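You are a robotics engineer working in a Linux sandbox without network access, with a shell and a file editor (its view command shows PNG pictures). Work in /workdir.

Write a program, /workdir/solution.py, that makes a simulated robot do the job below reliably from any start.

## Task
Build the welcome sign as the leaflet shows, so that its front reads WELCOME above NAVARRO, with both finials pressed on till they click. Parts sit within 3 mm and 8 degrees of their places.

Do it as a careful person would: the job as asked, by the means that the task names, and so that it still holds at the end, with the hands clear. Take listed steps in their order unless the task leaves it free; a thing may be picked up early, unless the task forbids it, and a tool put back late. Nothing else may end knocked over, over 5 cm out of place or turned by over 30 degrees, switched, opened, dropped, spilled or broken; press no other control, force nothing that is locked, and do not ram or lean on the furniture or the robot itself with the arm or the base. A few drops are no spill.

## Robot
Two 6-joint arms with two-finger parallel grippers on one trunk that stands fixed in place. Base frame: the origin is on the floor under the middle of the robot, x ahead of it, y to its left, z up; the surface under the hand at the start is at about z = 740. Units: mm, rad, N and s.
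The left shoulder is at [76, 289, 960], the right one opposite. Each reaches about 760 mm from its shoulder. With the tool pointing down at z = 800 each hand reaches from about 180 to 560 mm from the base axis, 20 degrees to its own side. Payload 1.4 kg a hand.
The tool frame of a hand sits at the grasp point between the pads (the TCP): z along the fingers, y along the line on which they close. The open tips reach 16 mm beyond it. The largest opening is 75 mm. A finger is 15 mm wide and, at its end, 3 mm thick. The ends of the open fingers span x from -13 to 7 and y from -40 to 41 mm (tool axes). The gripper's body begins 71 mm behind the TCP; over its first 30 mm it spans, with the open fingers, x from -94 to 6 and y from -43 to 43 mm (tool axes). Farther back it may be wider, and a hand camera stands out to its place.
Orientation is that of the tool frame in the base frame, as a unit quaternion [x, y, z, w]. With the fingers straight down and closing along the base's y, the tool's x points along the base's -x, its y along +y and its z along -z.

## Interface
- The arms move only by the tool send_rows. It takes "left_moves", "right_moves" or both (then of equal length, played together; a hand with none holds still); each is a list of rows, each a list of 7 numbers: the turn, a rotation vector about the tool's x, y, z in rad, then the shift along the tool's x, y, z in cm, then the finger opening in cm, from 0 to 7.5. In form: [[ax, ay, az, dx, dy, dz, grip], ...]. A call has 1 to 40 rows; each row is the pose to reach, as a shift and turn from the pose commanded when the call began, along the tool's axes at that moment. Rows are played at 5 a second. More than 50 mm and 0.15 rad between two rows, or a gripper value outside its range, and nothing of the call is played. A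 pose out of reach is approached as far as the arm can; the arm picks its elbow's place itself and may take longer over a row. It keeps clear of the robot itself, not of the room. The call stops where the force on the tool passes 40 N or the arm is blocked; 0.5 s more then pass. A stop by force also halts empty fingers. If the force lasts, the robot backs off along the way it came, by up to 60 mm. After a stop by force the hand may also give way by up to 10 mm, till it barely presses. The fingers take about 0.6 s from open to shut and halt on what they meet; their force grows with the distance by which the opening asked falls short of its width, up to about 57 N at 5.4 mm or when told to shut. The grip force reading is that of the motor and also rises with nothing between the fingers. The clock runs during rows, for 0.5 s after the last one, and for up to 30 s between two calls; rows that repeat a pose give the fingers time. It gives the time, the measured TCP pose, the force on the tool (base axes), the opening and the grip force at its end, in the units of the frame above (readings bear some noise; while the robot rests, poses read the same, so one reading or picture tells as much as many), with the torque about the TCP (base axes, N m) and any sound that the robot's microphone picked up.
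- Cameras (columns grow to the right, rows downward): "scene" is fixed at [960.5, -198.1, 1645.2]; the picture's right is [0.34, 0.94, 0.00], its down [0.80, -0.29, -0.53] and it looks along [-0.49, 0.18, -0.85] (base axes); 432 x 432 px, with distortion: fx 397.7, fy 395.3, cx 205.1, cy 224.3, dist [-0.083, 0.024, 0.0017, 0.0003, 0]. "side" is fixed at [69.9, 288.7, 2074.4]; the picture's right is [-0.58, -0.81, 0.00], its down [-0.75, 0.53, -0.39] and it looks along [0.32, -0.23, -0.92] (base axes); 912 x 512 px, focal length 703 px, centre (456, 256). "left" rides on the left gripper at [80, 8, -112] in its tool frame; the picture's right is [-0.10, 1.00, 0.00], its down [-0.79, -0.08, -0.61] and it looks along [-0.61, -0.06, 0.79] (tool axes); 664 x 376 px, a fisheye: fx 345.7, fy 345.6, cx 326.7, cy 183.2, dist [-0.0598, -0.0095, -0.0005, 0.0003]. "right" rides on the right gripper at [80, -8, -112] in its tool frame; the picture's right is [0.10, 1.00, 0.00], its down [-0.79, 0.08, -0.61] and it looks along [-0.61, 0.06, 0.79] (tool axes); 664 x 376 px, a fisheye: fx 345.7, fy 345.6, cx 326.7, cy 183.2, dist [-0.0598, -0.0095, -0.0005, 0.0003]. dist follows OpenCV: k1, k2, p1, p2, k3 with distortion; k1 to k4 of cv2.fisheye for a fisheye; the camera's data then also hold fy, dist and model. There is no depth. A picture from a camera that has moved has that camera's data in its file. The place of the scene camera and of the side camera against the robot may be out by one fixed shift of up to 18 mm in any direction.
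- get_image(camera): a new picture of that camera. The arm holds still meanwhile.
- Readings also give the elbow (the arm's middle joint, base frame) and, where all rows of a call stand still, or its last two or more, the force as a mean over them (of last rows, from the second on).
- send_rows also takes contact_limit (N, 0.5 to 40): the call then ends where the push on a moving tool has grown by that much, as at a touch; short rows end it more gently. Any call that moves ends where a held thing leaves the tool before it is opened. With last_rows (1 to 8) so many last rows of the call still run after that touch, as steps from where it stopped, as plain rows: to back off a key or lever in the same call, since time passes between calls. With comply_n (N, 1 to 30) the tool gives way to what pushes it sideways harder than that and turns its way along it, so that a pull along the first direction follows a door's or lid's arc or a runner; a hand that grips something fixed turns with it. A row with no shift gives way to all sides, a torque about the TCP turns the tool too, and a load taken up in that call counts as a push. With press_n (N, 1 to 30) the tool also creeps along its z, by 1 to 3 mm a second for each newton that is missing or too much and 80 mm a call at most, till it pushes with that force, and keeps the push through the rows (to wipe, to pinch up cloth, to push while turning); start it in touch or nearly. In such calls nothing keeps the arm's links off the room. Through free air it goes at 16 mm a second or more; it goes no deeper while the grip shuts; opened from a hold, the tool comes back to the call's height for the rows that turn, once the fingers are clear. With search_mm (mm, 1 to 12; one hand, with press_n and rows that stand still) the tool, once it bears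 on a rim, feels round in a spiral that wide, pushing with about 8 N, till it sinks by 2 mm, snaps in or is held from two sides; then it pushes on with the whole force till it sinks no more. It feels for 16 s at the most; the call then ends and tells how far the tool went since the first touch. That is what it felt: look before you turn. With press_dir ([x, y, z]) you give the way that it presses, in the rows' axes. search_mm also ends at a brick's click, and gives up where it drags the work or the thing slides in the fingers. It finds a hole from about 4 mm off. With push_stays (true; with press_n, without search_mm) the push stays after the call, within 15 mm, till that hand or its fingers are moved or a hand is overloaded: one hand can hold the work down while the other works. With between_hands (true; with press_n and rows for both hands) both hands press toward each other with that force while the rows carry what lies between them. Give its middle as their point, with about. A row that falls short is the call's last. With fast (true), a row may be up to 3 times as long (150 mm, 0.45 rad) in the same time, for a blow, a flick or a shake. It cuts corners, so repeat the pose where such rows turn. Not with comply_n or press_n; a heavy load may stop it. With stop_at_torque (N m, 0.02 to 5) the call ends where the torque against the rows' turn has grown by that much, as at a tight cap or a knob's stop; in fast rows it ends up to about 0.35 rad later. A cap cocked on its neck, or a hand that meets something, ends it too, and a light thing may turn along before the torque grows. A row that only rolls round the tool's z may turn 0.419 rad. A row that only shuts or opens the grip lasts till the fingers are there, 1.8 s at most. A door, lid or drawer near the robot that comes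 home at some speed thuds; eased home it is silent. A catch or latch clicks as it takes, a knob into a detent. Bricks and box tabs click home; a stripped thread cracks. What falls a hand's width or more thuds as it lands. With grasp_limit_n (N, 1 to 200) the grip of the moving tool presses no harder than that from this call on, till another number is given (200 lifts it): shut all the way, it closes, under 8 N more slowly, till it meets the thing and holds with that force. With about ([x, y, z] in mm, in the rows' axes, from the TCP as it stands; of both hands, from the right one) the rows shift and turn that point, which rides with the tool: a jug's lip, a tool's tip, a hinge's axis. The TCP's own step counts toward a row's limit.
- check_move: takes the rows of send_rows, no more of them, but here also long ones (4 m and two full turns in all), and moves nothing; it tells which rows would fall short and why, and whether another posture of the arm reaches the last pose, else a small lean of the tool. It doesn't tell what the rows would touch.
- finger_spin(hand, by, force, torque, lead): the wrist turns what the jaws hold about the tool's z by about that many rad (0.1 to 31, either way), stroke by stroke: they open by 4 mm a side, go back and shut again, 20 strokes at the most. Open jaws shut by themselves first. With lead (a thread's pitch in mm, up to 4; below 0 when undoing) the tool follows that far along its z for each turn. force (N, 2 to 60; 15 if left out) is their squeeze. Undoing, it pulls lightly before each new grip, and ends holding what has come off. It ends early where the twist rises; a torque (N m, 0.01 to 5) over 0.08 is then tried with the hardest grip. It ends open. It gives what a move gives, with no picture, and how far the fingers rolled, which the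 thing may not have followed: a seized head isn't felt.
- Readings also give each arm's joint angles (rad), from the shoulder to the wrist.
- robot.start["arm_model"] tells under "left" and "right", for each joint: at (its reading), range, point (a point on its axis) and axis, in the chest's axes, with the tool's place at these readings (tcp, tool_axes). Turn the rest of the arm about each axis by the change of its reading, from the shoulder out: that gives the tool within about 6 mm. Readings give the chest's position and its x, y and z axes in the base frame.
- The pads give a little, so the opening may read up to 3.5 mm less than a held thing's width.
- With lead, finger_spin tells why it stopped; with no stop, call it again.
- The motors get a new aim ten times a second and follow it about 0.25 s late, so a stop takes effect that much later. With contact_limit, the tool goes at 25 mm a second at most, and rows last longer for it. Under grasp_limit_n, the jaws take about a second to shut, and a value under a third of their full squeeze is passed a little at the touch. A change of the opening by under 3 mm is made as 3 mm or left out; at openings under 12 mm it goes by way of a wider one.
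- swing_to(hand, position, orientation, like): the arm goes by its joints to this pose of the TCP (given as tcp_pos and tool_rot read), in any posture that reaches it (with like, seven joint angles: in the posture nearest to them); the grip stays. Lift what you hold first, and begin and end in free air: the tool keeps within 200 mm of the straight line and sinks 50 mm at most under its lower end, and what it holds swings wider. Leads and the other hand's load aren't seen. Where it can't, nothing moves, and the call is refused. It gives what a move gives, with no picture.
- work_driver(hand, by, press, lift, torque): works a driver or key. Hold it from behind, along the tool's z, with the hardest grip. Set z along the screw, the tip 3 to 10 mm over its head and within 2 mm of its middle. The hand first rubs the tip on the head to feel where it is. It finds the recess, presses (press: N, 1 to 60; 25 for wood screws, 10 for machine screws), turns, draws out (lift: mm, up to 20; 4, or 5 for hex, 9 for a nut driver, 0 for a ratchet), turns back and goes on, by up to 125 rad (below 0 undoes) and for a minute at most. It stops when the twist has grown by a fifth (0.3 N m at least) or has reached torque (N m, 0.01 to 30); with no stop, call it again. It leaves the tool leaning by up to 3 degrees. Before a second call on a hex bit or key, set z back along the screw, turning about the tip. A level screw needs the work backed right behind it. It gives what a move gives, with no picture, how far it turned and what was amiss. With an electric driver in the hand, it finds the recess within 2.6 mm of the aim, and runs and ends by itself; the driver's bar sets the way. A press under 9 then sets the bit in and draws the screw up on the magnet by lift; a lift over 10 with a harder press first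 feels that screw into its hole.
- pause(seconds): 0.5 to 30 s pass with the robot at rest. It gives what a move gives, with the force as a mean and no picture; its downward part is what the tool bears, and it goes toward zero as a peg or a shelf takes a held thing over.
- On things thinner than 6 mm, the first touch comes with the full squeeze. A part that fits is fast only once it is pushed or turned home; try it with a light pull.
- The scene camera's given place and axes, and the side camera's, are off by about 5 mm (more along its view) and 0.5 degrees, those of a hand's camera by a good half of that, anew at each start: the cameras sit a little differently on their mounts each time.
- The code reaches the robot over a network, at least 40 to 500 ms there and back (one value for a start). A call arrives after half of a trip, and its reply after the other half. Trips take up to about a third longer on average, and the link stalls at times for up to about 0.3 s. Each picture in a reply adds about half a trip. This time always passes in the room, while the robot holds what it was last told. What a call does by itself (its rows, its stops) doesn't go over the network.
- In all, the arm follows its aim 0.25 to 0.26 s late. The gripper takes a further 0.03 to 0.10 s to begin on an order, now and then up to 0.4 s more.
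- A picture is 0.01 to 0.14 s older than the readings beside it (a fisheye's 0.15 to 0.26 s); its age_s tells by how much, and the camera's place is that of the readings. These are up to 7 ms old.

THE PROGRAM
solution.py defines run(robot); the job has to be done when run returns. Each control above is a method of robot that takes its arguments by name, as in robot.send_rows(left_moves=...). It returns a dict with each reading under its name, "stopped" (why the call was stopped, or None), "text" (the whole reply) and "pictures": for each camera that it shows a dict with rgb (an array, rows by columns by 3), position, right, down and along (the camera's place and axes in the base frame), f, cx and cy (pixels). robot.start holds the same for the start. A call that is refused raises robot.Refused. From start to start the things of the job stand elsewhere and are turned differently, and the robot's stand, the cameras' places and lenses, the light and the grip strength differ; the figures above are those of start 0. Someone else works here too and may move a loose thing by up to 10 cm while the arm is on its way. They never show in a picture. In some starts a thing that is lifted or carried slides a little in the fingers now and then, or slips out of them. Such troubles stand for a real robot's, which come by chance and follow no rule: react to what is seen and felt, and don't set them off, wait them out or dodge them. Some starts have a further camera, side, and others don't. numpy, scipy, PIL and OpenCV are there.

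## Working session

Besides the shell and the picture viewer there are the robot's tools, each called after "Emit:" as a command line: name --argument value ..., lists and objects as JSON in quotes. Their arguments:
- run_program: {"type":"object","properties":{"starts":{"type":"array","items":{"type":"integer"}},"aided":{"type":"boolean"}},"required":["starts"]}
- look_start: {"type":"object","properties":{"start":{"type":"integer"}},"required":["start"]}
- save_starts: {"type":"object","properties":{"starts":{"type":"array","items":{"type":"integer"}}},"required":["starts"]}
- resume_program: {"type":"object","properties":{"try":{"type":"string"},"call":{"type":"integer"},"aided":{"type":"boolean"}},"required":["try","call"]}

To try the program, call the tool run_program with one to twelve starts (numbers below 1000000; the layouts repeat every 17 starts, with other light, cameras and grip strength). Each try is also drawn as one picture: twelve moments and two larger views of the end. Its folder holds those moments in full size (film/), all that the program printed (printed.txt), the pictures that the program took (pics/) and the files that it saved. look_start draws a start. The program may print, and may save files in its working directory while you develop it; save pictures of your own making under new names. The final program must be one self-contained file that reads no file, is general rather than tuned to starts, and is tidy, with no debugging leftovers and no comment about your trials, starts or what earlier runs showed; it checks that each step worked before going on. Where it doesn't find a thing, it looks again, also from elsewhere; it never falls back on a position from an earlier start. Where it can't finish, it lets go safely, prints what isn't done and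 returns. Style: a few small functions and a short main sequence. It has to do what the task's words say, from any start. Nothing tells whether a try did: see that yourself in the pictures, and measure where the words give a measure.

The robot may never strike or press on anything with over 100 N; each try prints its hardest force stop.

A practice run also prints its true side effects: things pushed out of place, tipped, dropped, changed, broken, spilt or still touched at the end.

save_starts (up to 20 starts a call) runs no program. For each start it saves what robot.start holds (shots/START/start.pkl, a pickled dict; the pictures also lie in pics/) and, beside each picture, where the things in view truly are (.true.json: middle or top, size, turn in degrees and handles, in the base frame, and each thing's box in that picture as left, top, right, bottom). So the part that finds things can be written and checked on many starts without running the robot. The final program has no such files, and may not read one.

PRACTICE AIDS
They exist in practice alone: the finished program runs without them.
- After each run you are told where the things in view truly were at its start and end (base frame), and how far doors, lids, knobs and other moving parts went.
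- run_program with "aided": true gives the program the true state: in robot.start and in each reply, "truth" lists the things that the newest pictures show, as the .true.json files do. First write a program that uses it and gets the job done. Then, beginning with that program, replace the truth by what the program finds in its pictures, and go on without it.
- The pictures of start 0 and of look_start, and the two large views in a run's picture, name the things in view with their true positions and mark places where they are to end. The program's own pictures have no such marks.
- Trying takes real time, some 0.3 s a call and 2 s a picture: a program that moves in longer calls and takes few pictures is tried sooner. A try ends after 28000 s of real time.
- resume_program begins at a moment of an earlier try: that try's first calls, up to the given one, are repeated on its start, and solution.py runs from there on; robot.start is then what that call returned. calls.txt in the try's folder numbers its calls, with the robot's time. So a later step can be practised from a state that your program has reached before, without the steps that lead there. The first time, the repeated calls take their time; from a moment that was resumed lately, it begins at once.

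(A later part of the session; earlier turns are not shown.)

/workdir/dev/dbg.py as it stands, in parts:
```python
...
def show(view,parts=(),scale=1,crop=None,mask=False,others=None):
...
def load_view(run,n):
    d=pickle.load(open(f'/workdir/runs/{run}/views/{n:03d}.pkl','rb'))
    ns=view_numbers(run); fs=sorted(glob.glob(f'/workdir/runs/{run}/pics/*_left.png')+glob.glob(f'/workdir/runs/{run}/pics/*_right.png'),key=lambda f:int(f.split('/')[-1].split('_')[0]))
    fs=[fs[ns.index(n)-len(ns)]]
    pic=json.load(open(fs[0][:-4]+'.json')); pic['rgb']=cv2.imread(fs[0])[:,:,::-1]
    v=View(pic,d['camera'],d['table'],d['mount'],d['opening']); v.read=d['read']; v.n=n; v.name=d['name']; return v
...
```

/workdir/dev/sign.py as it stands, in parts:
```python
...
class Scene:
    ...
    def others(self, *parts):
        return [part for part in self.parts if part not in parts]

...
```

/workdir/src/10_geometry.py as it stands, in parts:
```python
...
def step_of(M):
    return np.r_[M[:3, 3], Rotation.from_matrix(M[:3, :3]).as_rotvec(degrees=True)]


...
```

Emit:
run_program --starts '[7,13,14,15,16,8]'

```text
start 7: the program ran to its end; ended at 1596 s after 707 calls; force stops 0; side effects: none; picture: runs/028_start7/film.png
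truly, at the start (base frame, mm): sign base middle [555.0, 49.0, 753.0], turned -107.0 degrees; sign post middle [593.0, 404.0, 808.0], turned -94.0 degrees; sign post middle [589.0, 334.0, 808.0], turned -94.0 degrees; letter rail middle [382.0, 17.0, 751.0], turned -88.0 degrees; letter block middle [480.0, -305.0, 763.0], turned -60.0 degrees; letter block middle [486.0, 386.0, 763.0], turned -100.0 degrees; letter block middle [454.0, -386.0, 763.0], turned -94.0 degrees; letter block middle [381.0, 317.0, 763.0], turned -67.0 degrees; letter block middle [558.0, -180.0, 763.0], turned -92.0 degrees; letter block middle [483.0, 267.0, 763.0], turned -97.0 degrees; letter block middle [402.0, -239.0, 763.0], turned -92.0 degrees; letter block middle [482.0, 476.0, 763.0], turned -93.0 degrees; letter block middle [562.0, -304.0, 763.0], turned -76.0 degrees; letter block middle [435.0, 385.0, 763.0], turned -122.0 degrees; letter block middle [520.0, 291.0, 763.0], turned -94.0 degrees; letter block middle [468.0, -209.0, 763.0], turned -102.0 degrees
truly, at the end (base frame, mm): sign base middle [443.0, 11.0, 753.0], turned -88.0 degrees; sign post middle [471.0, 163.0, 808.0], turned -88.0 degrees; sign post middle [483.0, -137.0, 808.0], turned -88.0 degrees; letter rail middle [477.0, 13.0, 843.0], turned -88.0 degrees; letter block middle [480.0, -305.0, 763.0], turned -60.0 degrees; letter block middle [486.0, 386.0, 763.0], turned -100.0 degrees; letter block middle [454.0, -386.0, 763.0], turned -94.0 degrees; letter block middle [381.0, 317.0, 763.0], turned -67.0 degrees; letter block middle [413.0, -104.0, 777.0], turned -87.0 degrees; letter block middle [483.0, 267.0, 763.0], turned -97.0 degrees; letter block middle [402.0, -239.0, 763.0], turned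 -92.0 degrees; letter block middle [404.0, 124.0, 777.0], turned -88.0 degrees; letter block middle [409.0, 10.0, 777.0], turned -89.0 degrees; letter block middle [407.0, 48.0, 777.0], turned -89.0 degrees; letter block middle [406.0, 86.0, 777.0], turned -89.0 degrees; letter block middle [413.0, -65.0, 777.0], turned -88.0 degrees
[582 1335s] TROUBLE the finial is not where it was
[597 1367s] TROUBLE the finial is not where it was
[612 1399s] TROUBLE the finial is not where it was
[627 1429s] TROUBLE the finial is not where it was
[642 1462s] TROUBLE the finial is not where it was
[657 1493s] TROUBLE the finial is not where it was
[672 1524s] TROUBLE the finial is not where it was
[687 1554s] TROUBLE the finial is not where it was
[705 1588s] TROUBLE no hand can bring the finial to its place
The sign is not done: too many steps went wrong. Still to be put in: finial, letter W, letter E, letter L, letter C, letter O, letter M, letter E.

start 13: the program ran to its end; ended at 1396 s after 557 calls; force stops 0; side effects: none; picture: runs/028_start13/film.png
truly, at the start (base frame, mm): sign base middle [493.0, 96.0, 753.0], turned -90.0 degrees; sign post middle [647.0, 456.0, 808.0], turned -106.0 degrees; sign post middle [627.0, 388.0, 808.0], turned -106.0 degrees; letter rail middle [394.0, 7.0, 751.0], turned -90.0 degrees; letter block middle [620.0, -277.0, 763.0], turned -87.0 degrees; letter block middle [480.0, 340.0, 763.0], turned -95.0 degrees; letter block middle [384.0, -241.0, 763.0], turned -113.0 degrees; letter block middle [329.0, 332.0, 763.0], turned -114.0 degrees; letter block middle [542.0, -117.0, 763.0], turned -125.0 degrees; letter block middle [623.0, 262.0, 763.0], turned -71.0 degrees; letter block middle [464.0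, -146.0, 763.0], turned -126.0 degrees; letter block middle [501.0, 446.0, 763.0], turned -123.0 degrees; letter block middle [435.0, -245.0, 763.0], turned -71.0 degrees; letter block middle [431.0, 414.0, 763.0], turned -60.0 degrees; letter block middle [525.0, 332.0, 763.0], turned -78.0 degrees; letter block middle [646.0, -225.0, 763.0], turned -94.0 degrees
truly, at the end (base frame, mm): sign base middle [488.0, 95.0, 753.0], turned -89.0 degrees; sign post middle [521.0, 245.0, 808.0], turned -89.0 degrees; sign post middle [524.0, -55.0, 808.0], turned 91.0 degrees; letter rail middle [522.0, 96.0, 843.0], turned -89.0 degrees; letter block middle [521.0, 210.0, 865.0], turned -89.0 degrees; letter block middle [521.0, 172.0, 865.0], turned -90.0 degrees; letter block middle [522.0, 134.0, 865.0], turned -89.0 degrees; letter block middle [522.0, 96.0, 865.0], turned -89.0 degrees; letter block middle [455.0, -20.0, 777.0], turned -90.0 degrees; letter block middle [523.0, 20.0, 865.0], turned -90.0 degrees; letter block middle [523.0, -18.0, 865.0], turned -89.0 degrees; letter block middle [453.0, 209.0, 777.0], turned -90.0 degrees; letter block middle [454.0, 95.0, 777.0], turned -90.0 degrees; letter block middle [454.0, 133.0, 777.0], turned -91.0 degrees; letter block middle [453.0, 171.0, 777.0], turned -91.0 degrees; letter block middle [455.0, 19.0, 777.0], turned -90.0 degrees
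[206 463s] TROUBLE the post is not where it was
[251 580s] TROUBLE the post is not where it was
[555 1389s]    reads letter M M 0.45
The sign is built.

start 14: the program ran to its end; ended at 1540 s after 566 calls; force stops 0; side effects: none; picture: runs/028_start14/film.png
truly, at the start (base frame, mm): sign base middle [615.0, 53.0, 753.0], turned -79.0 degrees; sign post middle [643.0, 364.0, 808.0], turned -89.0 degrees; sign post middle [645.0, 294.0, 808.0], turned -89.0 degrees; letter rail middle [427.0, -16.0, 751.0], turned -77.0 degrees; letter block middle [537.0, -304.0, 763.0], turned -78.0 degrees; letter block middle [455.0, 323.0, 763.0], turned -84.0 degrees; letter block middle [527.0, -253.0, 763.0], turned -98.0 degrees; letter block middle [545.0, 391.0, 763.0], turned -61.0 degrees; letter block middle [612.0, -168.0, 763.0], turned -99.0 degrees; letter block middle [477.0, 249.0, 763.0], turned -92.0 degrees; letter block middle [404.0, -230.0, 763.0], turned -69.0 degrees; letter block middle [553.0, 463.0, 763.0], turned -122.0 degrees; letter block middle [532.0, -159.0, 763.0], turned -96.0 degrees; letter block middle [376.0, 410.0, 763.0], turned -125.0 degrees; letter block middle [559.0, 310.0, 763.0], turned -55.0 degrees; letter block middle [456.0, -262.0, 763.0], turned -100.0 degrees
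truly, at the end (base frame, mm): sign base middle [446.0, 38.0, 753.0], turned -89.0 degrees; sign post middle [477.0, 188.0, 808.0], turned -89.0 degrees; sign post middle [483.0, -112.0, 808.0], turned -179.0 degrees; letter rail middle [480.0, 38.0, 843.0], turned -89.0 degrees; letter block middle [478.0, 152.0, 865.0], turned -89.0 degrees; letter block middle [479.0, 115.0, 865.0], turned -89.0 degrees; letter block middle [479.0, 77.0, 865.0], turned -90.0 degrees; letter block middle [480.0, 39.0, 865.0], turned -89.0 degrees; letter block middle [414.0, -77.0, 777.0], turned -89.0 degrees; letter block middle [481.0, -37.0, 865.0], turned -89.0 degrees; letter block middle [482.0, -75.0, 865.0], turned -89.0 degrees; letter block middle [410.0, 151.0, 777.0], turned -90.0 degrees; letter block middle [412.0, 37.0, 777.0], turned -91.0 degrees; letter block middle [412.0, 75.0, 777.0], turned -90.0 degrees; letter block middle [411.0, 113.0, 777.0], turned -90.0 degrees; letter block middle [414.0, -38.0, 777.0], turned -90.0 degrees
[564 1533s]    reads letter E E 0.52
The sign is built.

start 15: the program ran to its end; ended at 1288 s after 556 calls; force stops 0; side effects: none; picture: runs/028_start15/film.png
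truly, at the start (base frame, mm): sign base middle [524.0, -51.0, 753.0], turned -70.0 degrees; sign post middle [629.0, 274.0, 808.0], turned -96.0 degrees; sign post middle [622.0, 205.0, 808.0], turned -96.0 degrees; letter rail middle [315.0, -64.0, 751.0], turned -79.0 degrees; letter block middle [346.0, -342.0, 763.0], turned -127.0 degrees; letter block middle [343.0, 250.0, 763.0], turned -84.0 degrees; letter block middle [289.0, -330.0, 763.0], turned -99.0 degrees; letter block middle [322.0, 179.0, 763.0], turned -85.0 degrees; letter block middle [507.0, -265.0, 763.0], turned -72.0 degrees; letter block middle [473.0, 168.0, 763.0], turned -62.0 degrees; letter block middle [514.0, -373.0, 763.0], turned -75.0 degrees; letter block middle [437.0, 380.0, 763.0], turned -84.0 degrees; letter block middle [416.0, -334.0, 763.0], turned -119.0 degrees; letter block middle [405.0, 250.0, 763.0], turned -121.0 degrees; letter block middle [517.0, 216.0, 763.0], turned -66.0 degrees; letter block middle [380.0, -269.0, 763.0], turned -69.0 degrees
truly, at the end (base frame, mm): sign base middle [445.0, -34.0, 753.0], turned -90.0 degrees; sign post middle [478.0, 116.0, 808.0], turned -90.0 degrees; sign post middle [479.0, -184.0, 808.0], turned -180.0 degrees; letter rail middle [478.0, -33.0, 843.0], turned -90.0 degrees; letter block middle [478.0, 81.0, 865.0], turned -90.0 degrees; letter block middle [478.0, 43.0, 865.0], turned -90.0 degrees; letter block middle [478.0, 5.0, 865.0], turned -90.0 degrees; letter block middle [478.0, -33.0, 865.0], turned -90.0 degrees; letter block middle [410.0, -149.0, 777.0], turned -90.0 degrees; letter block middle [478.0, -109.0, 865.0], turned -90.0 degrees; letter block middle [479.0, -147.0, 865.0], turned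 -90.0 degrees; letter block middle [410.0, 80.0, 777.0], turned -91.0 degrees; letter block middle [411.0, -34.0, 777.0], turned -92.0 degrees; letter block middle [410.0, 4.0, 777.0], turned -91.0 degrees; letter block middle [410.0, 42.0, 777.0], turned -91.0 degrees; letter block middle [411.0, -110.0, 777.0], turned -90.0 degrees
[476 1092s] TROUBLE the letter O is the other way round
[554 1282s]    reads letter O O 0.57
The sign is built.

start 16: the program ran to its end; ended at 1738 s after 675 calls; force stops 0; side effects: none; picture: runs/028_start16/film.png
truly, at the start (base frame, mm): sign base middle [575.0, -18.0, 753.0], turned -85.0 degrees; sign post middle [642.0, 349.0, 808.0], turned -76.0 degrees; sign post middle [659.0, 281.0, 808.0], turned -76.0 degrees; letter rail middle [399.0, -40.0, 751.0], turned -107.0 degrees; letter block middle [621.0, -358.0, 763.0], turned -79.0 degrees; letter block middle [573.0, 377.0, 763.0], turned -84.0 degrees; letter block middle [399.0, -314.0, 763.0], turned -114.0 degrees; letter block middle [401.0, 197.0, 763.0], turned -67.0 degrees; letter block middle [559.0, -255.0, 763.0], turned -91.0 degrees; letter block middle [492.0, 203.0, 763.0], turned -100.0 degrees; letter block middle [375.0, -262.0, 763.0], turned -110.0 degrees; letter block middle [517.0, 360.0, 763.0], turned -62.0 degrees; letter block middle [486.0, -363.0, 763.0], turned -92.0 degrees; letter block middle [399.0, 265.0, 763.0], turned -127.0 degrees; letter block middle [565.0, 317.0, 763.0], turned -104.0 degrees; letter block middle [564.0, -306.0, 763.0], turned -101.0 degrees
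truly, at the end (base frame, mm): sign base middle [447.0, -10.0, 753.0], turned -91.0 degrees; sign post middle [483.0, 140.0, 808.0], turned -91.0 degrees; sign post middle [480.0, -160.0, 808.0], turned -179.0 degrees; letter rail middle [481.0, -10.0, 843.0], turned -91.0 degrees; letter block middle [483.0, 105.0, 865.0], turned -91.0 degrees; letter block middle [482.0, 67.0, 865.0], turned -91.0 degrees; letter block middle [481.0, 29.0, 865.0], turned -91.0 degrees; letter block middle [481.0, -10.0, 865.0], turned -90.0 degrees; letter block middle [412.0, -123.0, 777.0], turned -91.0 degrees; letter block middle [481.0, -85.0, 865.0], turned -91.0 degrees; letter block middle [480.0, -124.0, 865.0], turned -91.0 degrees; letter block middle [415.0, 105.0, 777.0], turned -92.0 degrees; letter block middle [413.0, -9.0, 777.0], turned -92.0 degrees; letter block middle [414.0, 29.0, 777.0], turned -91.0 degrees; letter block middle [414.0, 67.0, 777.0], turned -92.0 degrees; letter block middle [413.0, -85.0, 777.0], turned -91.0 degrees
[641 1660s] TROUBLE the base is not where it was
[645 1669s] TROUBLE the base is not where it was
[649 1678s] TROUBLE the base is not where it was
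[653 1687s] TROUBLE the base is not where it was
[657 1696s] TROUBLE the base is not where it was
[661 1704s] TROUBLE the base is not where it was
[665 1713s] TROUBLE the base is not where it was
[669 1722s] TROUBLE the base is not where it was
[673 1731s] TROUBLE the base is not where it was
The sign is not done: too many steps went wrong. Still to be put in: nothing.

start 8: the program ran to its end; ended at 1310 s after 537 calls; force stops 0; side effects: none; picture: runs/028_start8/film.png
truly, at the start (base frame, mm): sign base middle [602.0, 49.0, 753.0], turned -80.0 degrees; sign post middle [642.0, 396.0, 808.0], turned -94.0 degrees; sign post middle [638.0, 326.0, 808.0], turned -94.0 degrees; letter rail middle [446.0, 10.0, 751.0], turned -100.0 degrees; letter block middle [571.0, -325.0, 763.0], turned -126.0 degrees; letter block middle [548.0, 403.0, 763.0], turned -79.0 degrees; letter block middle [406.0, -228.0, 763.0], turned -62.0 degrees; letter block middle [489.0, 360.0, 763.0], turned -107.0 degrees; letter block middle [553.0, -198.0, 763.0], turned -122.0 degrees; letter block middle [532.0, 266.0, 763.0], turned -79.0 degrees; letter block middle [485.0, -226.0, 763.0], turned -126.0 degrees; letter block middle [438.0, 464.0, 763.0], turned -59.0 degrees; letter block middle [476.0, -301.0, 763.0], turned -78.0 degrees; letter block middle [434.0, 331.0, 763.0], turned -64.0 degrees; letter block middle [552.0, 342.0, 763.0], turned -92.0 degrees; letter block middle [615.0, -184.0, 763.0], turned -80.0 degrees
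truly, at the end (base frame, mm): sign base middle [456.0, 8.0, 753.0], turned -89.0 degrees; sign post middle [487.0, 158.0, 808.0], turned -89.0 degrees; sign post middle [493.0, -142.0, 808.0], turned -179.0 degrees; letter rail middle [490.0, 8.0, 843.0], turned -89.0 degrees; letter block middle [488.0, 123.0, 865.0], turned -89.0 degrees; letter block middle [489.0, 85.0, 865.0], turned -89.0 degrees; letter block middle [490.0, 46.0, 865.0], turned -90.0 degrees; letter block middle [490.0, 8.0, 865.0], turned -89.0 degrees; letter block middle [424.0, -107.0, 777.0], turned -90.0 degrees; letter block middle [492.0, -67.0, 865.0], turned -89.0 degrees; letter block middle [492.0, -106.0, 865.0], turned -89.0 degrees; letter block middle [420.0, 121.0, 777.0], turned -91.0 degrees; letter block middle [422.0, 7.0, 777.0], turned -91.0 degrees; letter block middle [422.0, 45.0, 777.0], turned -89.0 degrees; letter block middle [421.0, 83.0, 777.0], turned -91.0 degrees; letter block middle [424.0, -68.0, 777.0], turned -89.0 degrees
[535 1303s]    reads letter E E 0.54
The sign is built.
```

```bash
cd /workdir && grep -n "TROUBLE\|==" runs/028_start7/log.txt | head -60; grep -c . runs/028_start7/log.txt
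```

```text
22:[80 120s] == bring_base_near 19
27:[84 137s] TROUBLE the rail is not where it was
29:[94 151s] == bring_base_near 19
41:[110 192s] == bring_base_near 19
47:[122 225s] == advance 19
65:[138 265s] == advance 18
83:[154 306s] == advance 17
101:[171 353s] == advance 16
121:[190 402s] == advance 15
139:[207 449s] == advance 14
157:[224 490s] == advance 13
175:[240 527s] == advance 12
186:[255 567s] == advance 12
205:[273 618s] == advance 11
247:[308 712s] == advance 10
269:[328 762s] == advance 9
277:[336 785s] TROUBLE stopped in row 5 (right hand): the held thing left the tool; the commanded pose is now the measured one
280:[351 816s] == advance 9
293:[367 858s] == advance 9
313:[388 919s] == advance 8
324:[400 947s] == advance 8
332:[409 968s] TROUBLE stopped in row 8 (right hand): the held thing left the tool; the commanded pose is now the measured one
336:[430 1007s] == advance 8
348:[445 1046s] == advance 8
350:[445 1046s] TROUBLE no hand can bring the finial to its place
352:[457 1071s] == advance 8
357:[460 1077s] TROUBLE the finial is not where it was
359:[472 1101s] == advance 8
364:[475 1108s] TROUBLE the finial is not where it was
366:[487 1131s] == advance 8
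371:[490 1139s] TROUBLE the finial is not where it was
373:[502 1164s] == advance 8
378:[505 1171s] TROUBLE the finial is not where it was
380:[517 1194s] == advance 8
385:[520 1202s] TROUBLE the finial is not where it was
387:[532 1227s] == advance 8
393:[536 1238s] TROUBLE the finial is not where it was
395:[548 1262s] == advance 8
400:[551 1269s] TROUBLE the finial is not where it was
402:[563 1294s] == advance 8
408:[567 1304s] TROUBLE the finial is not where it was
410:[579 1328s] == advance 8
415:[582 1335s] TROUBLE the finial is not where it was
417:[594 1358s] == advance 8
422:[597 1367s] TROUBLE the finial is not where it was
424:[609 1391s] == advance 8
429:[612 1399s] TROUBLE the finial is not where it was
431:[624 1423s] == advance 8
436:[627 1429s] TROUBLE the finial is not where it was
438:[639 1454s] == advance 8
443:[642 1462s] TROUBLE the finial is not where it was
445:[654 1487s] == advance 8
450:[657 1493s] TROUBLE the finial is not where it was
452:[669 1517s] == advance 8
457:[672 1524s] TROUBLE the finial is not where it was
459:[684 1548s] == advance 8
464:[687 1554s] TROUBLE the finial is not where it was
467:[705 1588s] == advance 8
469:[705 1588s] TROUBLE no hand can bring the finial to its place
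470
```

View /workdir/runs/028_start7/film.png

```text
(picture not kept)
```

```bash
cd /workdir && sed -n 200,365p runs/028_start7/log.txt | cut -c1-190
```

```text
[268 602s]    miss [ 0.08  0.43 -0.36  0.14 -0.02  0.25]
[269 610s]    seated? [-0.06 -2.44  0.18 -0.43  0.38 -0.12]
[273 618s]    sight base [ 0.31  0.48 -1.56 -0.08 -0.22 -0.  ] 0.98 82
[273 618s]    sight post [-0.26  0.83  0.04  0.99  0.09 -0.07] 0.85 110
[273 618s]    sits post [-0.26  0.83  0.04  0.99  0.09 -0.07]
[273 618s] == advance 11
[273 618s] take post left [604.8 406.8 749.7]/-93.8/0.5 lean 25.34 final True
[276 629s]    settled [-1.3  -0.66  0.04] [ 0.08  0.12 -0.27 -0.25 -0.04  0.09]
[277 629s]    sight post [-0.38 -0.19  1.57  0.09  0.01 -0.87] 0.85 110
[278 634s]    at grip [ 2.6  -0.59  1.76  0.2   0.34 -0.16]
[279 636s]    gripped 23.20 [ 1.23  0.09  0.21  0.2   0.34 -0.16]
[281 638s]    sight post [ 0.78 -1.16  0.68 -0.01 -0.69  0.03] 0.95 74
[283 642s]    sight post [-0.16 -1.31 -0.04 -1.42  0.16  0.03] 0.88 73
[283 642s]    sight base [-3.29  0.79 -0.22 -0.07 -0.01 -0.12] 1.00 74
[283 642s]    miss [ 2.91  0.06 10.74 -1.63 -0.4   0.08]
[284 646s]    settled [0.67 0.1  0.72] [ 0.04  0.07 -0.24 -0.05  0.03 -0.1 ]
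[285 646s]    sight post [ 0.14  1.41 -0.04  1.19 -0.09 -0.04] 0.97 64
[285 646s]    sight base [-0.23  0.   -0.12 -0.05 -0.01  0.04] 0.99 69
[285 646s]    miss [ 0.35  0.61 -0.95  0.9  -0.04 -0.18]
[286 654s]    seated? [ 0.42  2.23 15.85  0.76 -0.06 -0.21]
[289 659s]    sight post [-0.31 -1.72  0.16 -1.3   0.28 -0.05] 0.96 72
[289 659s]    sight base [ 0.98 -0.35 -0.67 -0.06  0.06 -0.09] 1.00 72
[289 659s]    miss [-3.99  0.8   8.3  -1.59  0.16 -0.02]
[290 663s]    settled [-0.4   0.57 -0.6 ] [ 0.07  0.03 -0.26 -0.1   0.05 -0.09]
[291 663s]    sight post [ 0.11  1.05 -0.15  0.39 -0.06 -0.07] 0.98 66
[291 663s]    sight base [-0.9   0.26 -0.07 -0.04 -0.    0.12] 1.00 68
[291 663s]    miss [ 1.39  1.74 -0.04  0.32 -0.21 -0.16]
[292 671s]    seated? [ 0.27  1.64 15.67  0.54  0.12 -0.24]
[295 675s]    sight post [-0.02  0.56  0.    0.76  0.01 -0.01] 0.93 73
[295 675s]    sight base [ 0.85 -0.33 -0.27 -0.09  0.06 -0.11] 1.00 72
[295 675s]    miss [-3.44  2.31  7.93  0.56  0.28  0.06]
[296 679s]    settled [-0.18  0.14 -0.55] [ 0.02  0.07 -0.19 -0.14  0.26 -0.09]
[297 679s]    sight post [-0.06 -0.28 -0.02 -0.12  0.03 -0.01] 0.98 64
[297 679s]    sight base [-0.43 -0.13 -0.29  0.01  0.05  0.01] 0.99 67
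[297 679s]    miss [-0.11  0.37  0.51 -0.28  0.2  -0.02]
[298 688s]    seated? [-0.07  3.29 15.53  0.91  0.14 -0.27]
[301 692s]    sight post [-0.03  0.85  0.01  0.36  0.05 -0.03] 0.96 67
[301 692s]    sight base [ 0.35 -0.   -0.28 -0.07 -0.03 -0.11] 1.00 69
[301 692s]    miss [-3.29  1.78  6.9  -0.09  0.23  0.09]
[302 696s]    settled [ 0.66 -0.68  1.86] [ 0.05  0.08 -0.13 -0.2   0.2  -0.13]
[303 696s]    sight post [ 0.04 -0.31 -0.13  0.07 -0.05 -0.09] 0.92 64
[303 696s]    sight base [-0.51  0.18 -0.35 -0.01  0.03  0.21] 0.99 68
[303 696s]    miss [-0.39 -0.83 -2.19 -0.14  0.13 -0.19]
[304 705s]    seated? [-0.33 -0.45 -0.56 -0.18 -0.2   0.11]
[308 712s]    sight base [ 0.44 -0.12 -0.05 -0.   -0.   -0.06] 1.00 44
[308 712s]    sight post [-0.2   1.57 -0.77  1.25  0.05 -0.05] 0.83 98
[308 712s]    sits post [-0.2   1.57 -0.77  1.25  0.05 -0.05]
[308 712s] == advance 10
[308 712s] take rail left [343.    2.3 762. ]/-88.3/0.2 lean 29.78 final True
[310 720s]    settled [-2.12  1.54 -2.22] [ 0.07 -0.05 -0.22 -0.12  0.06 -0.09]
[311 723s]    settled [0.5  0.17 1.06] [ 0.03  0.03 -0.03 -0.06 -0.01 -0.13]
[312 723s]    sight rail [-0.53  2.58  1.29  0.08 -0.17  0.2 ] 0.91 391
[313 727s]    at grip [ 0.12 -0.42 -0.43  0.08 -0.02 -0.05]
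[314 729s]    gripped 42.00 [ 0.08 -0.03 -0.02 -0.06  0.12 -0.13]
[316 731s]    sight rail [-0.02 -0.37  0.06  0.23 -0.   -0.16] 0.88 348
[318 736s]    sight rail [ 0.03  0.   -3.56 -0.47 -0.17 -0.04] 0.87 372
[318 736s]    sight base [0.89 1.62 0.46 0.13 0.04 0.44] 0.76 219
[318 736s]    miss [-2.4  -3.52  3.14 -1.08  0.2  -0.51]
[319 740s]    settled [ 3.29 -1.11  3.85] [ 0.07 -0.03 -0.13  0.08 -0.02  0.05]
[320 743s]    settled [ 1.21 -1.04  4.18] [ 0.12 -0.17 -0.3  -0.23  0.1   0.01]
[321 746s]    settled [ 1.11 -0.04  0.61] [ 0.14 -0.35 -0.51 -0.2   0.02  0.01]
[322 746s]    sight rail [ 0.01  0.01 -0.01 -0.11 -0.06 -0.01] 0.88 376
[322 746s]    sight base [ 1.28 -1.03  0.66  0.3   0.09 -0.06] 0.83 230
[322 746s]    miss [-1.76  0.74 -0.94 -0.58 -0.06  0.14]
[323 751s]    peck [0. 0. 0. 0.] [23.87 24.81]
[324 756s]    seated? [-1.15 -0.75  0.46 -0.54 -0.32 -0.12]
[328 762s]    sight base [-0.65  1.34  0.21  0.02  0.02  0.03] 1.00 33
[328 762s]    sight rail [-0.11 -1.14  0.91  0.01 -0.14 -0.18] 0.89 373
[328 762s]    sits rail [-0.11 -1.14  0.91  0.01 -0.14 -0.18]
[328 762s] == advance 9
[328 762s] take finial right [ 587.6 -241.2  740. ]/-89.9/0.0 lean 19.98 final True
[331 775s]    settled [-1.86  0.06 -3.3 ] [-0.06 -0.01 -0.4   0.11  0.09  0.1 ]
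[332 778s]    settled [-0.23  0.35  0.01] [-0.    0.06 -0.06 -0.1  -0.01  0.05]
[333 778s]    sight finial [ 0.67 -2.87  1.37 -0.05 -0.1   0.69] 0.86 43
[334 781s]    at grip [ 1.26 -1.44  1.25  0.08  0.24  0.17]
[335 783s]    gripped 23.20 [ 1.52  0.17  0.63  0.15  0.36 -0.07]
[336] send_rows stopped=stopped in row 5 (right hand): the held thing left the tool; the commanded pose is now the measured one {}
[336 785s] TROUBLE stopped in row 5 (right hand): the held thing left the tool; the commanded pose is now the measured one
[337 787s] lost finial [ 581.1 -242.3  791.6]/-89.2/1.0
[351 816s] found finial [ 581.9 -243.5  740.1]/-89.9/0.0 [0.87 0.92 0.98]
[351 816s] == advance 9
[351 816s] take finial right [ 581.9 -243.5  740.1]/-89.9/0.0 lean 14.97 final True
[353 824s]    settled [-1.16  0.39 -2.26] [-0.   -0.02  0.1  -0.22  0.1  -0.04]
[354 827s]    settled [-0.57 -0.72 -1.23] [ 0.06  0.28 -0.15  0.06 -0.01  0.07]
[355 827s]    sight finial [-0.59 -2.26  0.84 -0.04 -0.04  0.27] 0.85 40
[356 830s]    at grip [-0.66  0.42 -0.82 -0.14 -0.17  0.04]
[357 832s]    gripped 23.40 [-0.5   0.33 -0.95 -0.02 -0.06  0.14]
[359 834s]    sight finial [ 0.32 -1.41  0.93 -1.48 -0.13  0.  ] 0.94 31
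[359 834s]    to [ 345.9 -156.1  740. ]/-143.6/0.0
[361 841s]    sight finial [ 0.03 -0.07 -0.13 -0.07 -0.1   0.  ] 0.81 31
[362 845s]    settled [1.86 1.19 1.8 ] [ 0.01  0.3  -0.01 -0.03  0.06 -0.08]
[363 849s]    settled [0.94 0.18 0.61] [ 0.01  0.16 -0.16  0.01  0.07  0.  ]
[364 852s]    sunk -3.56
[367 858s] == advance 9
[367 858s] take finial left [ 343.8 -155.6  740. ]/-142.8/0.4 lean 19.63 final True
[370 874s]    settled [-8.13  1.17 -0.94] [ 0.17 -0.4  -0.48 -0.39  0.05  0.09]
[371 877s]    settled [-2.54  0.24  0.81] [-0.21 -0.71  0.18 -0.15 -0.04 -0.21]
[372 880s]    settled [-1.12 -0.35 -0.7 ] [-0.3  -0.9   0.38 -0.04 -0.23 -0.12]
[373 880s]    sight finial [-1.93  1.41  5.8  -0.16 -0.12  0.05] 0.91 43
[374 884s]    at grip [ 2.11  0.41  1.72 -0.17  0.03  0.05]
[375 886s]    gripped 23.20 [ 2.14  0.33  1.61 -0.17  0.03  0.05]
[377 888s]    sight finial [-0.09 -0.98 -0.1  -0.34  0.05 -0.  ] 0.94 31
[379 893s]    sight finial [ 0.09 -0.1   0.2  -0.02 -0.06  0.  ] 0.94 32
[379 893s]    sight rail [-0.59 -1.58 -0.51 -0.14  0.16 -0.27] 0.92 380
[379 893s]    miss [ 3.4  -0.14 10.92 -0.3  -0.11 -0.12]
[380 897s]    settled [-0.2   1.15 -0.21] [-0.34 -0.72  0.12  0.22 -0.34 -0.21]
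[381 897s]    sight finial [-0.09 -0.66  0.38 -0.44  0.04 -0.  ] 0.78 32
[381 897s]    sight rail [ 0.86 -0.8  -0.51 -0.14  0.1  -0.24] 0.88 354
[381 897s]    miss [ 0.59 -0.2   0.55 -0.46  0.04  0.37]
[382 902s]    peck [0. 0. 0. 0.] [16.41 16.41]
[383 906s]    peck [-0.   1.9 -0.   1.9] [16.44 16.44]
[384 911s]    peck [-0.  -1.9 -0.  -1.9] [5.58 5.58]
[385 913s]    seated? [-1.8  -2.37  4.44 -0.44  0.22 -0.15]
[388 919s] == advance 8
[388 919s] take finial left [478.9 163.3 853.8]/-108.1/0.0 lean 8.00 final False
[390 924s]    settled [-0.47  1.01 -3.27] [-0.24 -0.75  0.19  0.22 -0.42 -0.02]
[391 927s]    settled [-0.04  1.03  0.52] [-0.21 -0.83  0.81 -0.25 -0.32 -0.02]
[392 927s]    sight rail [ 0.45  0.52 -0.64  0.04 -0.05 -0.18] 0.91 387
[393 931s]    at grip [ 0.74  0.22  2.01  0.06 -0.02  0.02]
[394 933s]    gripped 23.20 [ 0.58 -0.08  1.56 -0.03  0.11  0.02]
[395 935s]    pressed 12 [ 0.    0.63 -0.89] [4.0, -1.4, 13.0] 
[396 938s]    pressed 20 [-0.1   0.22 -1.77] [-1.6, 0.8, 18.6] 
[397] send_rows stopped=None {'heard': 'snap'}
[397 940s]    pressed 26 [-0.1   0.23 -3.22] [-2.7, 1.1, 24.2] snap
[400 947s] == advance 8
[400 947s] take finial right [ 664.2 -287.   740.1]/-90.2/0.0 lean 29.99 final True
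[403 958s]    settled [-1.11  0.   -2.01] [-0.    0.06 -0.12 -0.15  0.04 -0.11]
[404 958s]    sight finial [ 1.65 -4.91  2.21 -0.06 -0.11  0.78] 0.76 45
[405 962s]    at grip [ 2.16  0.96  1.56 -0.07  0.14 -0.09]
[406 963s]    gripped 23.00 [ 2.74  0.47  0.99 -0.11  0.5  -0.2 ]
[408 965s]    sight finial [-0.06  0.23 -1.25  0.36  0.04 -0.  ] 0.82 34
[409] send_rows stopped=stopped in row 8 (right hand): the held thing left the tool; the commanded pose is now the measured one {}
[409 968s] TROUBLE stopped in row 8 (right hand): the held thing left the tool; the commanded pose is now the measured one
[410 970s] lost finial [ 596.3 -291.7  806.7]/-89.4/15.8
[424 998s] stray [ 630. -312.  740.]
[430 1007s] found finial [ 635.  -300.6  749. ]/-19.6/90.0 [0.91 0.99 1.  ]
[430 1007s] == advance 8
[430 1007s] take letter O right [ 627.3 -399.2  739.8]/-51.8/0.1 lean 29.95 final True
[432 1016s]    settled [-1.15 -0.31 -1.55] [ 0.03  0.17 -0.1  -0.06 -0.07 -0.11]
[433 1016s]    sight letter O [-1.89  2.05 -2.33  1.32 -0.07  0.74] 0.91 70
[434 1019s]    at grip [-3.91 -0.68 -2.62  0.02  0.02  0.04]
[435 1021s]    gripped 31.20 [-2.97 -0.94 -2.04 -0.01 -0.13  0.16]
[437 1023s]    sight letter O [-0.21  0.71  0.9  -1.55  0.16 -0.11] 0.84 44
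[437 1023s]    to [ 419.3 -341.9  739.9]/-92.5/0.0
[439 1030s]    sight letter O [ 0.48 -0.96  0.71 -0.45 -0.22  0.14] 0.81 43
[440 1034s]    settled [ 2.88 -0.88  1.43] [-0.02 -0.12  0.71 -0.61 -0.02 -0.13]
[441 1037s]    settled [1.74 0.53 1.07] [-0.07 -0.    0.15 -0.14 -0.03 -0.15]
[442 1040s]    sunk -0.25
[445 1046s] == advance 8
[445 1046s] lost finial [ 635.  -300.6  749. ]/-19.6/90.0
[445 1046s] TROUBLE no hand can bring the finial to its place
[457 1071s] found finial [ 616.3 -324.   739.9]/-150.1/0.0 [0.89 0.94 0.95]
[457 1071s] == advance 8
[457 1071s] take finial right [ 616.3 -324.   739.9]/-105.1/0.0 lean 20.00 final True
[459 1077s]    settled [-0.98 -1.05 -0.43] [-0.02 -0.03  0.05 -0.2   0.02 -0.12]
[460 1077s]    sight finial [-3.24 -6.04 -0.67 -0.   -0.    0.17] 0.40 42
[460 1077s] lost finial [ 616.3 -324.   739.9]/-105.1/0.0
[460 1077s] TROUBLE the finial is not where it was
[472 1101s] found finial [ 616.3 -323.1  739.9]/-150.0/0.0 [0.93 0.95 1.  ]
[472 1101s] == advance 8
[472 1101s] take finial right [ 616.3 -323.1  739.9]/-135.0/0.0 lean 25.00 final True
[474 1108s]    settled [-0.55  0.88 -1.63] [-0.03 -0.01  0.05 -0.06 -0.24  0.05]
[475 1108s]    sight finial [-5.84 -6.3  -3.37 -0.02  0.07 -0.38] 0.38 42
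[475 1108s] lost finial [ 616.3 -323.1  739.9]/-135.0/0.0
[475 1108s] TROUBLE the finial is not where it was
[487 1131s] found finial [ 616.2 -322.9  740. ]/-150.0/0.0 [0.87 0.96 1.  ]
```

```bash
cd /workdir && grep -n "TROUBLE" runs/028_start16/log.txt | head -30; grep -n -m1 -B25 -A12 "TROUBLE the base" runs/028_start16/log.txt | cut -c1-190
```

```text
252:[304 754s] TROUBLE the rail is not where it was
538:[601 1572s] TROUBLE the base is not where it was
541:[605 1581s] TROUBLE the base is not where it was
544:[609 1590s] TROUBLE the base is not where it was
547:[613 1599s] TROUBLE the base is not where it was
550:[617 1608s] TROUBLE the base is not where it was
553:[621 1616s] TROUBLE the base is not where it was
556:[625 1625s] TROUBLE the base is not where it was
559:[629 1634s] TROUBLE the base is not where it was
562:[633 1643s] TROUBLE the base is not where it was
565:[637 1652s] TROUBLE the base is not where it was
568:[641 1660s] TROUBLE the base is not where it was
571:[645 1669s] TROUBLE the base is not where it was
574:[649 1678s] TROUBLE the base is not where it was
577:[653 1687s] TROUBLE the base is not where it was
580:[657 1696s] TROUBLE the base is not where it was
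583:[661 1704s] TROUBLE the base is not where it was
586:[665 1713s] TROUBLE the base is not where it was
589:[669 1722s] TROUBLE the base is not where it was
592:[673 1731s] TROUBLE the base is not where it was
513-[578 1510s]    miss [-0.72 -0.71 -0.43 -0.5  -0.13  0.  ]
514-[579 1520s]    seated? [ 0.58 -1.3  -2.09 -0.57  0.2   0.1 ]
515-[583 1526s]    sight rail [-0.04 -1.67  0.36  1.24  0.13  0.27] 0.86 156
516-[583 1526s]    sight letter M [ 0.07 -0.83  0.67  0.   -0.17  0.22] 1.00 52
517-[583 1526s]    sits letter M [ 0.07 -0.83  0.67  0.   -0.17  0.22]
518-[583 1526s] == advance 1
519-[583 1526s] take letter E right [ 372.2 -257.5  739.9]/-110.2/0.2 lean 29.88 final True
520-[585 1535s]    settled [-0.65  0.21 -1.66] [-0.06 -0.16 -0.11 -0.14  0.12 -0.13]
521-[586 1535s]    sight letter E [-0.21  2.88  0.34  1.63 -0.2   1.1 ] 0.94 70
522-[587 1539s]    at grip [ 1.91 -0.61 -0.01 -0.02  0.27  0.01]
523-[588 1541s]    gripped 31.10 [ 1.51 -0.39 -0.   -0.04  0.37 -0.1 ]
524-[590 1543s]    sight letter E [ 0.13 -1.53  1.34 -0.64 -0.19  0.04] 0.69 48
525-[592 1549s]    sight letter E [ 0.09  0.89 -1.38 -1.18  0.01  0.03] 0.77 48
526-[592 1549s]    sight rail [-0.47 -1.17 -0.1  -0.19 -0.09 -0.24] 0.78 120
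527-[592 1549s]    miss [ 0.73  3.04 10.08  0.44  0.3   0.38]
528-[593 1553s]    settled [ 0.36 -0.05  0.36] [ 0.01  0.11 -0.16 -0.1   0.06 -0.05]
529-[594 1553s]    sight letter E [ 0.14  0.44 -0.25 -0.34  0.07 -0.  ] 0.71 48
530-[594 1553s]    sight rail [ 0.85  0.42  0.31 -0.03 -0.1  -0.03] 0.71 118
531-[594 1553s]    miss [-0.04 -0.58 -1.49 -0.8  -0.21  0.  ]
532-[595 1562s]    seated? [ 0.29 -0.86 -1.4  -0.19  0.05 -0.17]
533-[599 1569s]    sight rail [ 0.56  2.85 -3.37  1.21 -0.13  0.11] 0.93 96
534-[599 1569s]    sight letter E [-1.67 -0.91  2.23  0.27  0.16  0.01] 0.81 54
535-[599 1569s]    sits letter E [-1.67 -0.91  2.23  0.27  0.16  0.01]
536-[599 1569s] == advance 0
537-[601 1572s]    sight base [-2.52 -5.68  1.4  -0.04  0.09  0.11] 0.49 298
538:[601 1572s] TROUBLE the base is not where it was
539-[603 1576s] == advance 0
540-[605 1581s]    sight base [-2.82 -5.58  1.64  0.01  0.12  0.12] 0.49 295
541-[605 1581s] TROUBLE the base is not where it was
542-[607 1585s] == advance 0
543-[609 1590s]    sight base [-2.84 -5.57  1.48 -0.    0.13  0.13] 0.49 295
544-[609 1590s] TROUBLE the base is not where it was
545-[611 1594s] == advance 0
546-[613 1599s]    sight base [-2.59 -5.67  1.43  0.    0.14  0.12] 0.47 312
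547-[613 1599s] TROUBLE the base is not where it was
548-[615 1603s] == advance 0
549-[617 1608s]    sight base [-2.7  -5.77  1.5   0.01  0.13  0.13] 0.47 311
550-[617 1608s] TROUBLE the base is not where it was
```

```bash
cd /workdir && cat dev/dbg.py dev/v.py dev/vz.py dev/t20.py dev/t18.py; ls runs/028_start16 | head -50 | tr '\n' ' '; ls runs/028_start16/pics | tail -5
```

```text
import sys; sys.path.insert(0,'/workdir/dev')
from sign import *
import sign, pickle, time
from mont import mont
np.set_printoptions(precision=2,suppress=True,linewidth=170)
def camera_of(pic): return pose(Rotation.from_matrix(np.array([pic['right'],pic['down'],pic['along']]).T).as_matrix(),pic['position'])
def show(view,parts=(),scale=1,crop=None,mask=False,others=None):
    im=(np.clip(view.rgb*view.balance*0.5,0,1)**0.8*255).astype(np.uint8)
    if mask: im[view.clear<128]=im[view.clear<128]//2+np.uint8([0,0,90])
    im=cv2.resize(im,None,fx=scale,fy=scale,interpolation=cv2.INTER_CUBIC)
    for p in parts:
        s=Scan(view,p.shape,p.pose,[o for o in (parts if others is None else others) if o is not p],2)
        if not s.count: continue
        o,w=s.peaks()
        for u,a,b in zip(s.pixels,o,w):
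            c=(0,255,255) if abs(a)<0.8 and b>0.3 else (255,0,255)
            x,y=np.int32(((u+0.5)*scale-0.5).round())
            im[max(y,0):y+1+(scale>1),max(x,0):x+1+(scale>1)]=c
    if crop is not None:
        c,w,h=crop; u,v=np.int32(view.project(np.array(c,float))*scale)
        u=np.clip(u-w//2,0,im.shape[1]-w); v=np.clip(v-h//2,0,im.shape[0]-h); im=im[v:v+h,u:u+w]
    return np.ascontiguousarray(im[::-1,::-1])
import json,glob
def load_view(run,n):
    d=pickle.load(open(f'/workdir/runs/{run}/views/{n:03d}.pkl','rb'))
    ns=view_numbers(run); fs=sorted(glob.glob(f'/workdir/runs/{run}/pics/*_left.png')+glob.glob(f'/workdir/runs/{run}/pics/*_right.png'),key=lambda f:int(f.split('/')[-1].split('_')[0]))
    fs=[fs[ns.index(n)-len(ns)]]
    pic=json.load(open(fs[0][:-4]+'.json')); pic['rgb']=cv2.imread(fs[0])[:,:,::-1]
    v=View(pic,d['camera'],d['table'],d['mount'],d['opening']); v.read=d['read']; v.n=n; v.name=d['name']; return v
def view_numbers(run): return sorted(int(f[-20:].split('/')[-1][:-4]) for f in glob.glob(f'/workdir/runs/{run}/views/*.pkl'))
def top_view(scene,extra=()):
    im=np.zeros(scene.from_edge.shape+(3,),np.uint8); im[scene.from_edge>0]=(40,90,40); im[scene.from_leaflet<0]=(160,160,160)
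    im=np.ascontiguousarray(im.transpose(1,0,2)[::-1,::-1])
    px=lambda P: np.int32(np.c_[len(MAP_Y)-1-(P[:,1]-MAP_Y[0])/CELL,len(MAP_X)-1-(P[:,0]-MAP_X[0])/CELL].round())
    for p in list(scene.parts)+list(extra):
        P=px(apply(p.pose,p.shape.points)); cv2.polylines(im,[cv2.convexHull(P)],True,(255,60,60) if p in extra else (255,255,255))
        if p.letter: cv2.putText(im,p.letter,tuple(int(c) for c in P.mean(0)+[-5,-6]),0,.45,(255,255,0))
    return im
import copyreg
def _shape(n): return getattr(sign,n)
copyreg.pickle(Shape,lambda s:(_shape,([k for k,v in vars(sign).items() if v is s][0],)))
"python3 v.py run n1 n2 ... : montage of logged views"
from harness import *
import sys
run=sys.argv[1]; ns=[int(a) for a in sys.argv[2:]]
al=view_numbers(run)
if len(ns)==2 and ns[1]<0: ns=[n for n in al if n>=ns[0]][:-ns[1]]
mont([show(load_view(run,n)) for n in ns],2 if len(ns)<5 else 3,'/workdir/tmp/a.png',ns,1 if len(ns)<5 else .75)
"python3 vz.py run n count [scale]: zoomed montage round the fingertips"
from harness import *
run=sys.argv[1]; ns=[n for n in view_numbers(run) if n>=int(sys.argv[2])][:int(sys.argv[3])]; sc=int(sys.argv[4]) if len(sys.argv)>4 else 2
V=[load_view(run,n) for n in ns]
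mont([show(v,scale=sc,crop=(apply(v.tool,[8,0,32]),330,360)) for v in V],4,'/workdir/tmp/a.png',ns,1)
from harness import *
v=load_view('027_start7',387)
h=[h for h in HOLDS[FINIAL] if h.final][2]
nom=v.tool@inv(h.grip)
ims=[]
for g in (nom, v.tool@shift(2.3,0,2.3)@inv(h.grip), v.tool@shift(*PAD)@turn(y=-28)@shift(*-PAD)@inv(h.grip),v.tool@shift(*PAD)@turn(y=28)@shift(*-PAD)@inv(h.grip)):
    for t in (1,2.5):
        f=Fit([v],FINIAL,g,np.multiply((2,.5,2,.6,2.5,.6),t),(),v.tool[:3,:3]); print(step_of(inv(nom)@f.pose),f.share,f.count)
    ims.append(show(v,[Part(FINIAL,f.pose)],4,(apply(v.tool,[2,0,14]),330,420),True))
mont(ims,4,'/workdir/tmp/a.png')
from harness import *
import sys
run,n=sys.argv[1],int(sys.argv[2])
n0,scene=pickle.load(open(f'/workdir/runs/{run}/s{n:04d}.pkl','rb'))
for p in scene.parts: print(p,fmt(p.pose),p.host, '' if p.scores is None else p.scores.max().round(2))
cv2.imwrite('/workdir/tmp/a.png',top_view(scene)[:,:,::-1])
calls.txt film film.png log.txt pics printed.txt s0080.pkl s0096.pkl s0108.pkl s0126.pkl s0142.pkl s0159.pkl s0178.pkl s0195.pkl s0213.pkl s0231.pkl s0246.pkl s0268.pkl s0283.pkl s0301.pkl s0315.pkl s0330.pkl s0349.pkl s0365.pkl s0386.pkl s0396.pkl s0415.pkl s0426.pkl s0441.pkl s0461.pkl s0477.pkl s0492.pkl s0508.pkl s0527.pkl s0548.pkl s0563.pkl s0583.pkl s0599.pkl s0603.pkl s0607.pkl s0611.pkl s0615.pkl s0619.pkl s0623.pkl s0627.pkl s0631.pkl s0635.pkl s0639.pkl s0643.pkl s0647.pkl 733_right.png
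735_right.json
735_right.png
737_right.json
737_right.png
```

```bash
cd /workdir/dev && cat > t30.py <<'EOF'
from harness import *
run='028_start16'
n0,scene=pickle.load(open(f'/workdir/runs/{run}/s0599.pkl','rb'))
v=load_view(run,601)
b=scene.base
f=Fit([v],BASE,b.pose,(3,3,2,.4,.4,1),scene.others(b)); print(step_of(inv(b.pose)@f.pose),f.share,f.count)
b.put(f.pose)
im=show(v,[b],2,others=scene.parts)
cv2.imwrite('/workdir/tmp/a.png',im[:,:,::-1])
EOF
python3 t30.py
```

```text
[ 4.57  1.75 -1.14  0.54  0.07 -0.03] 0.7386934673366834 199
```

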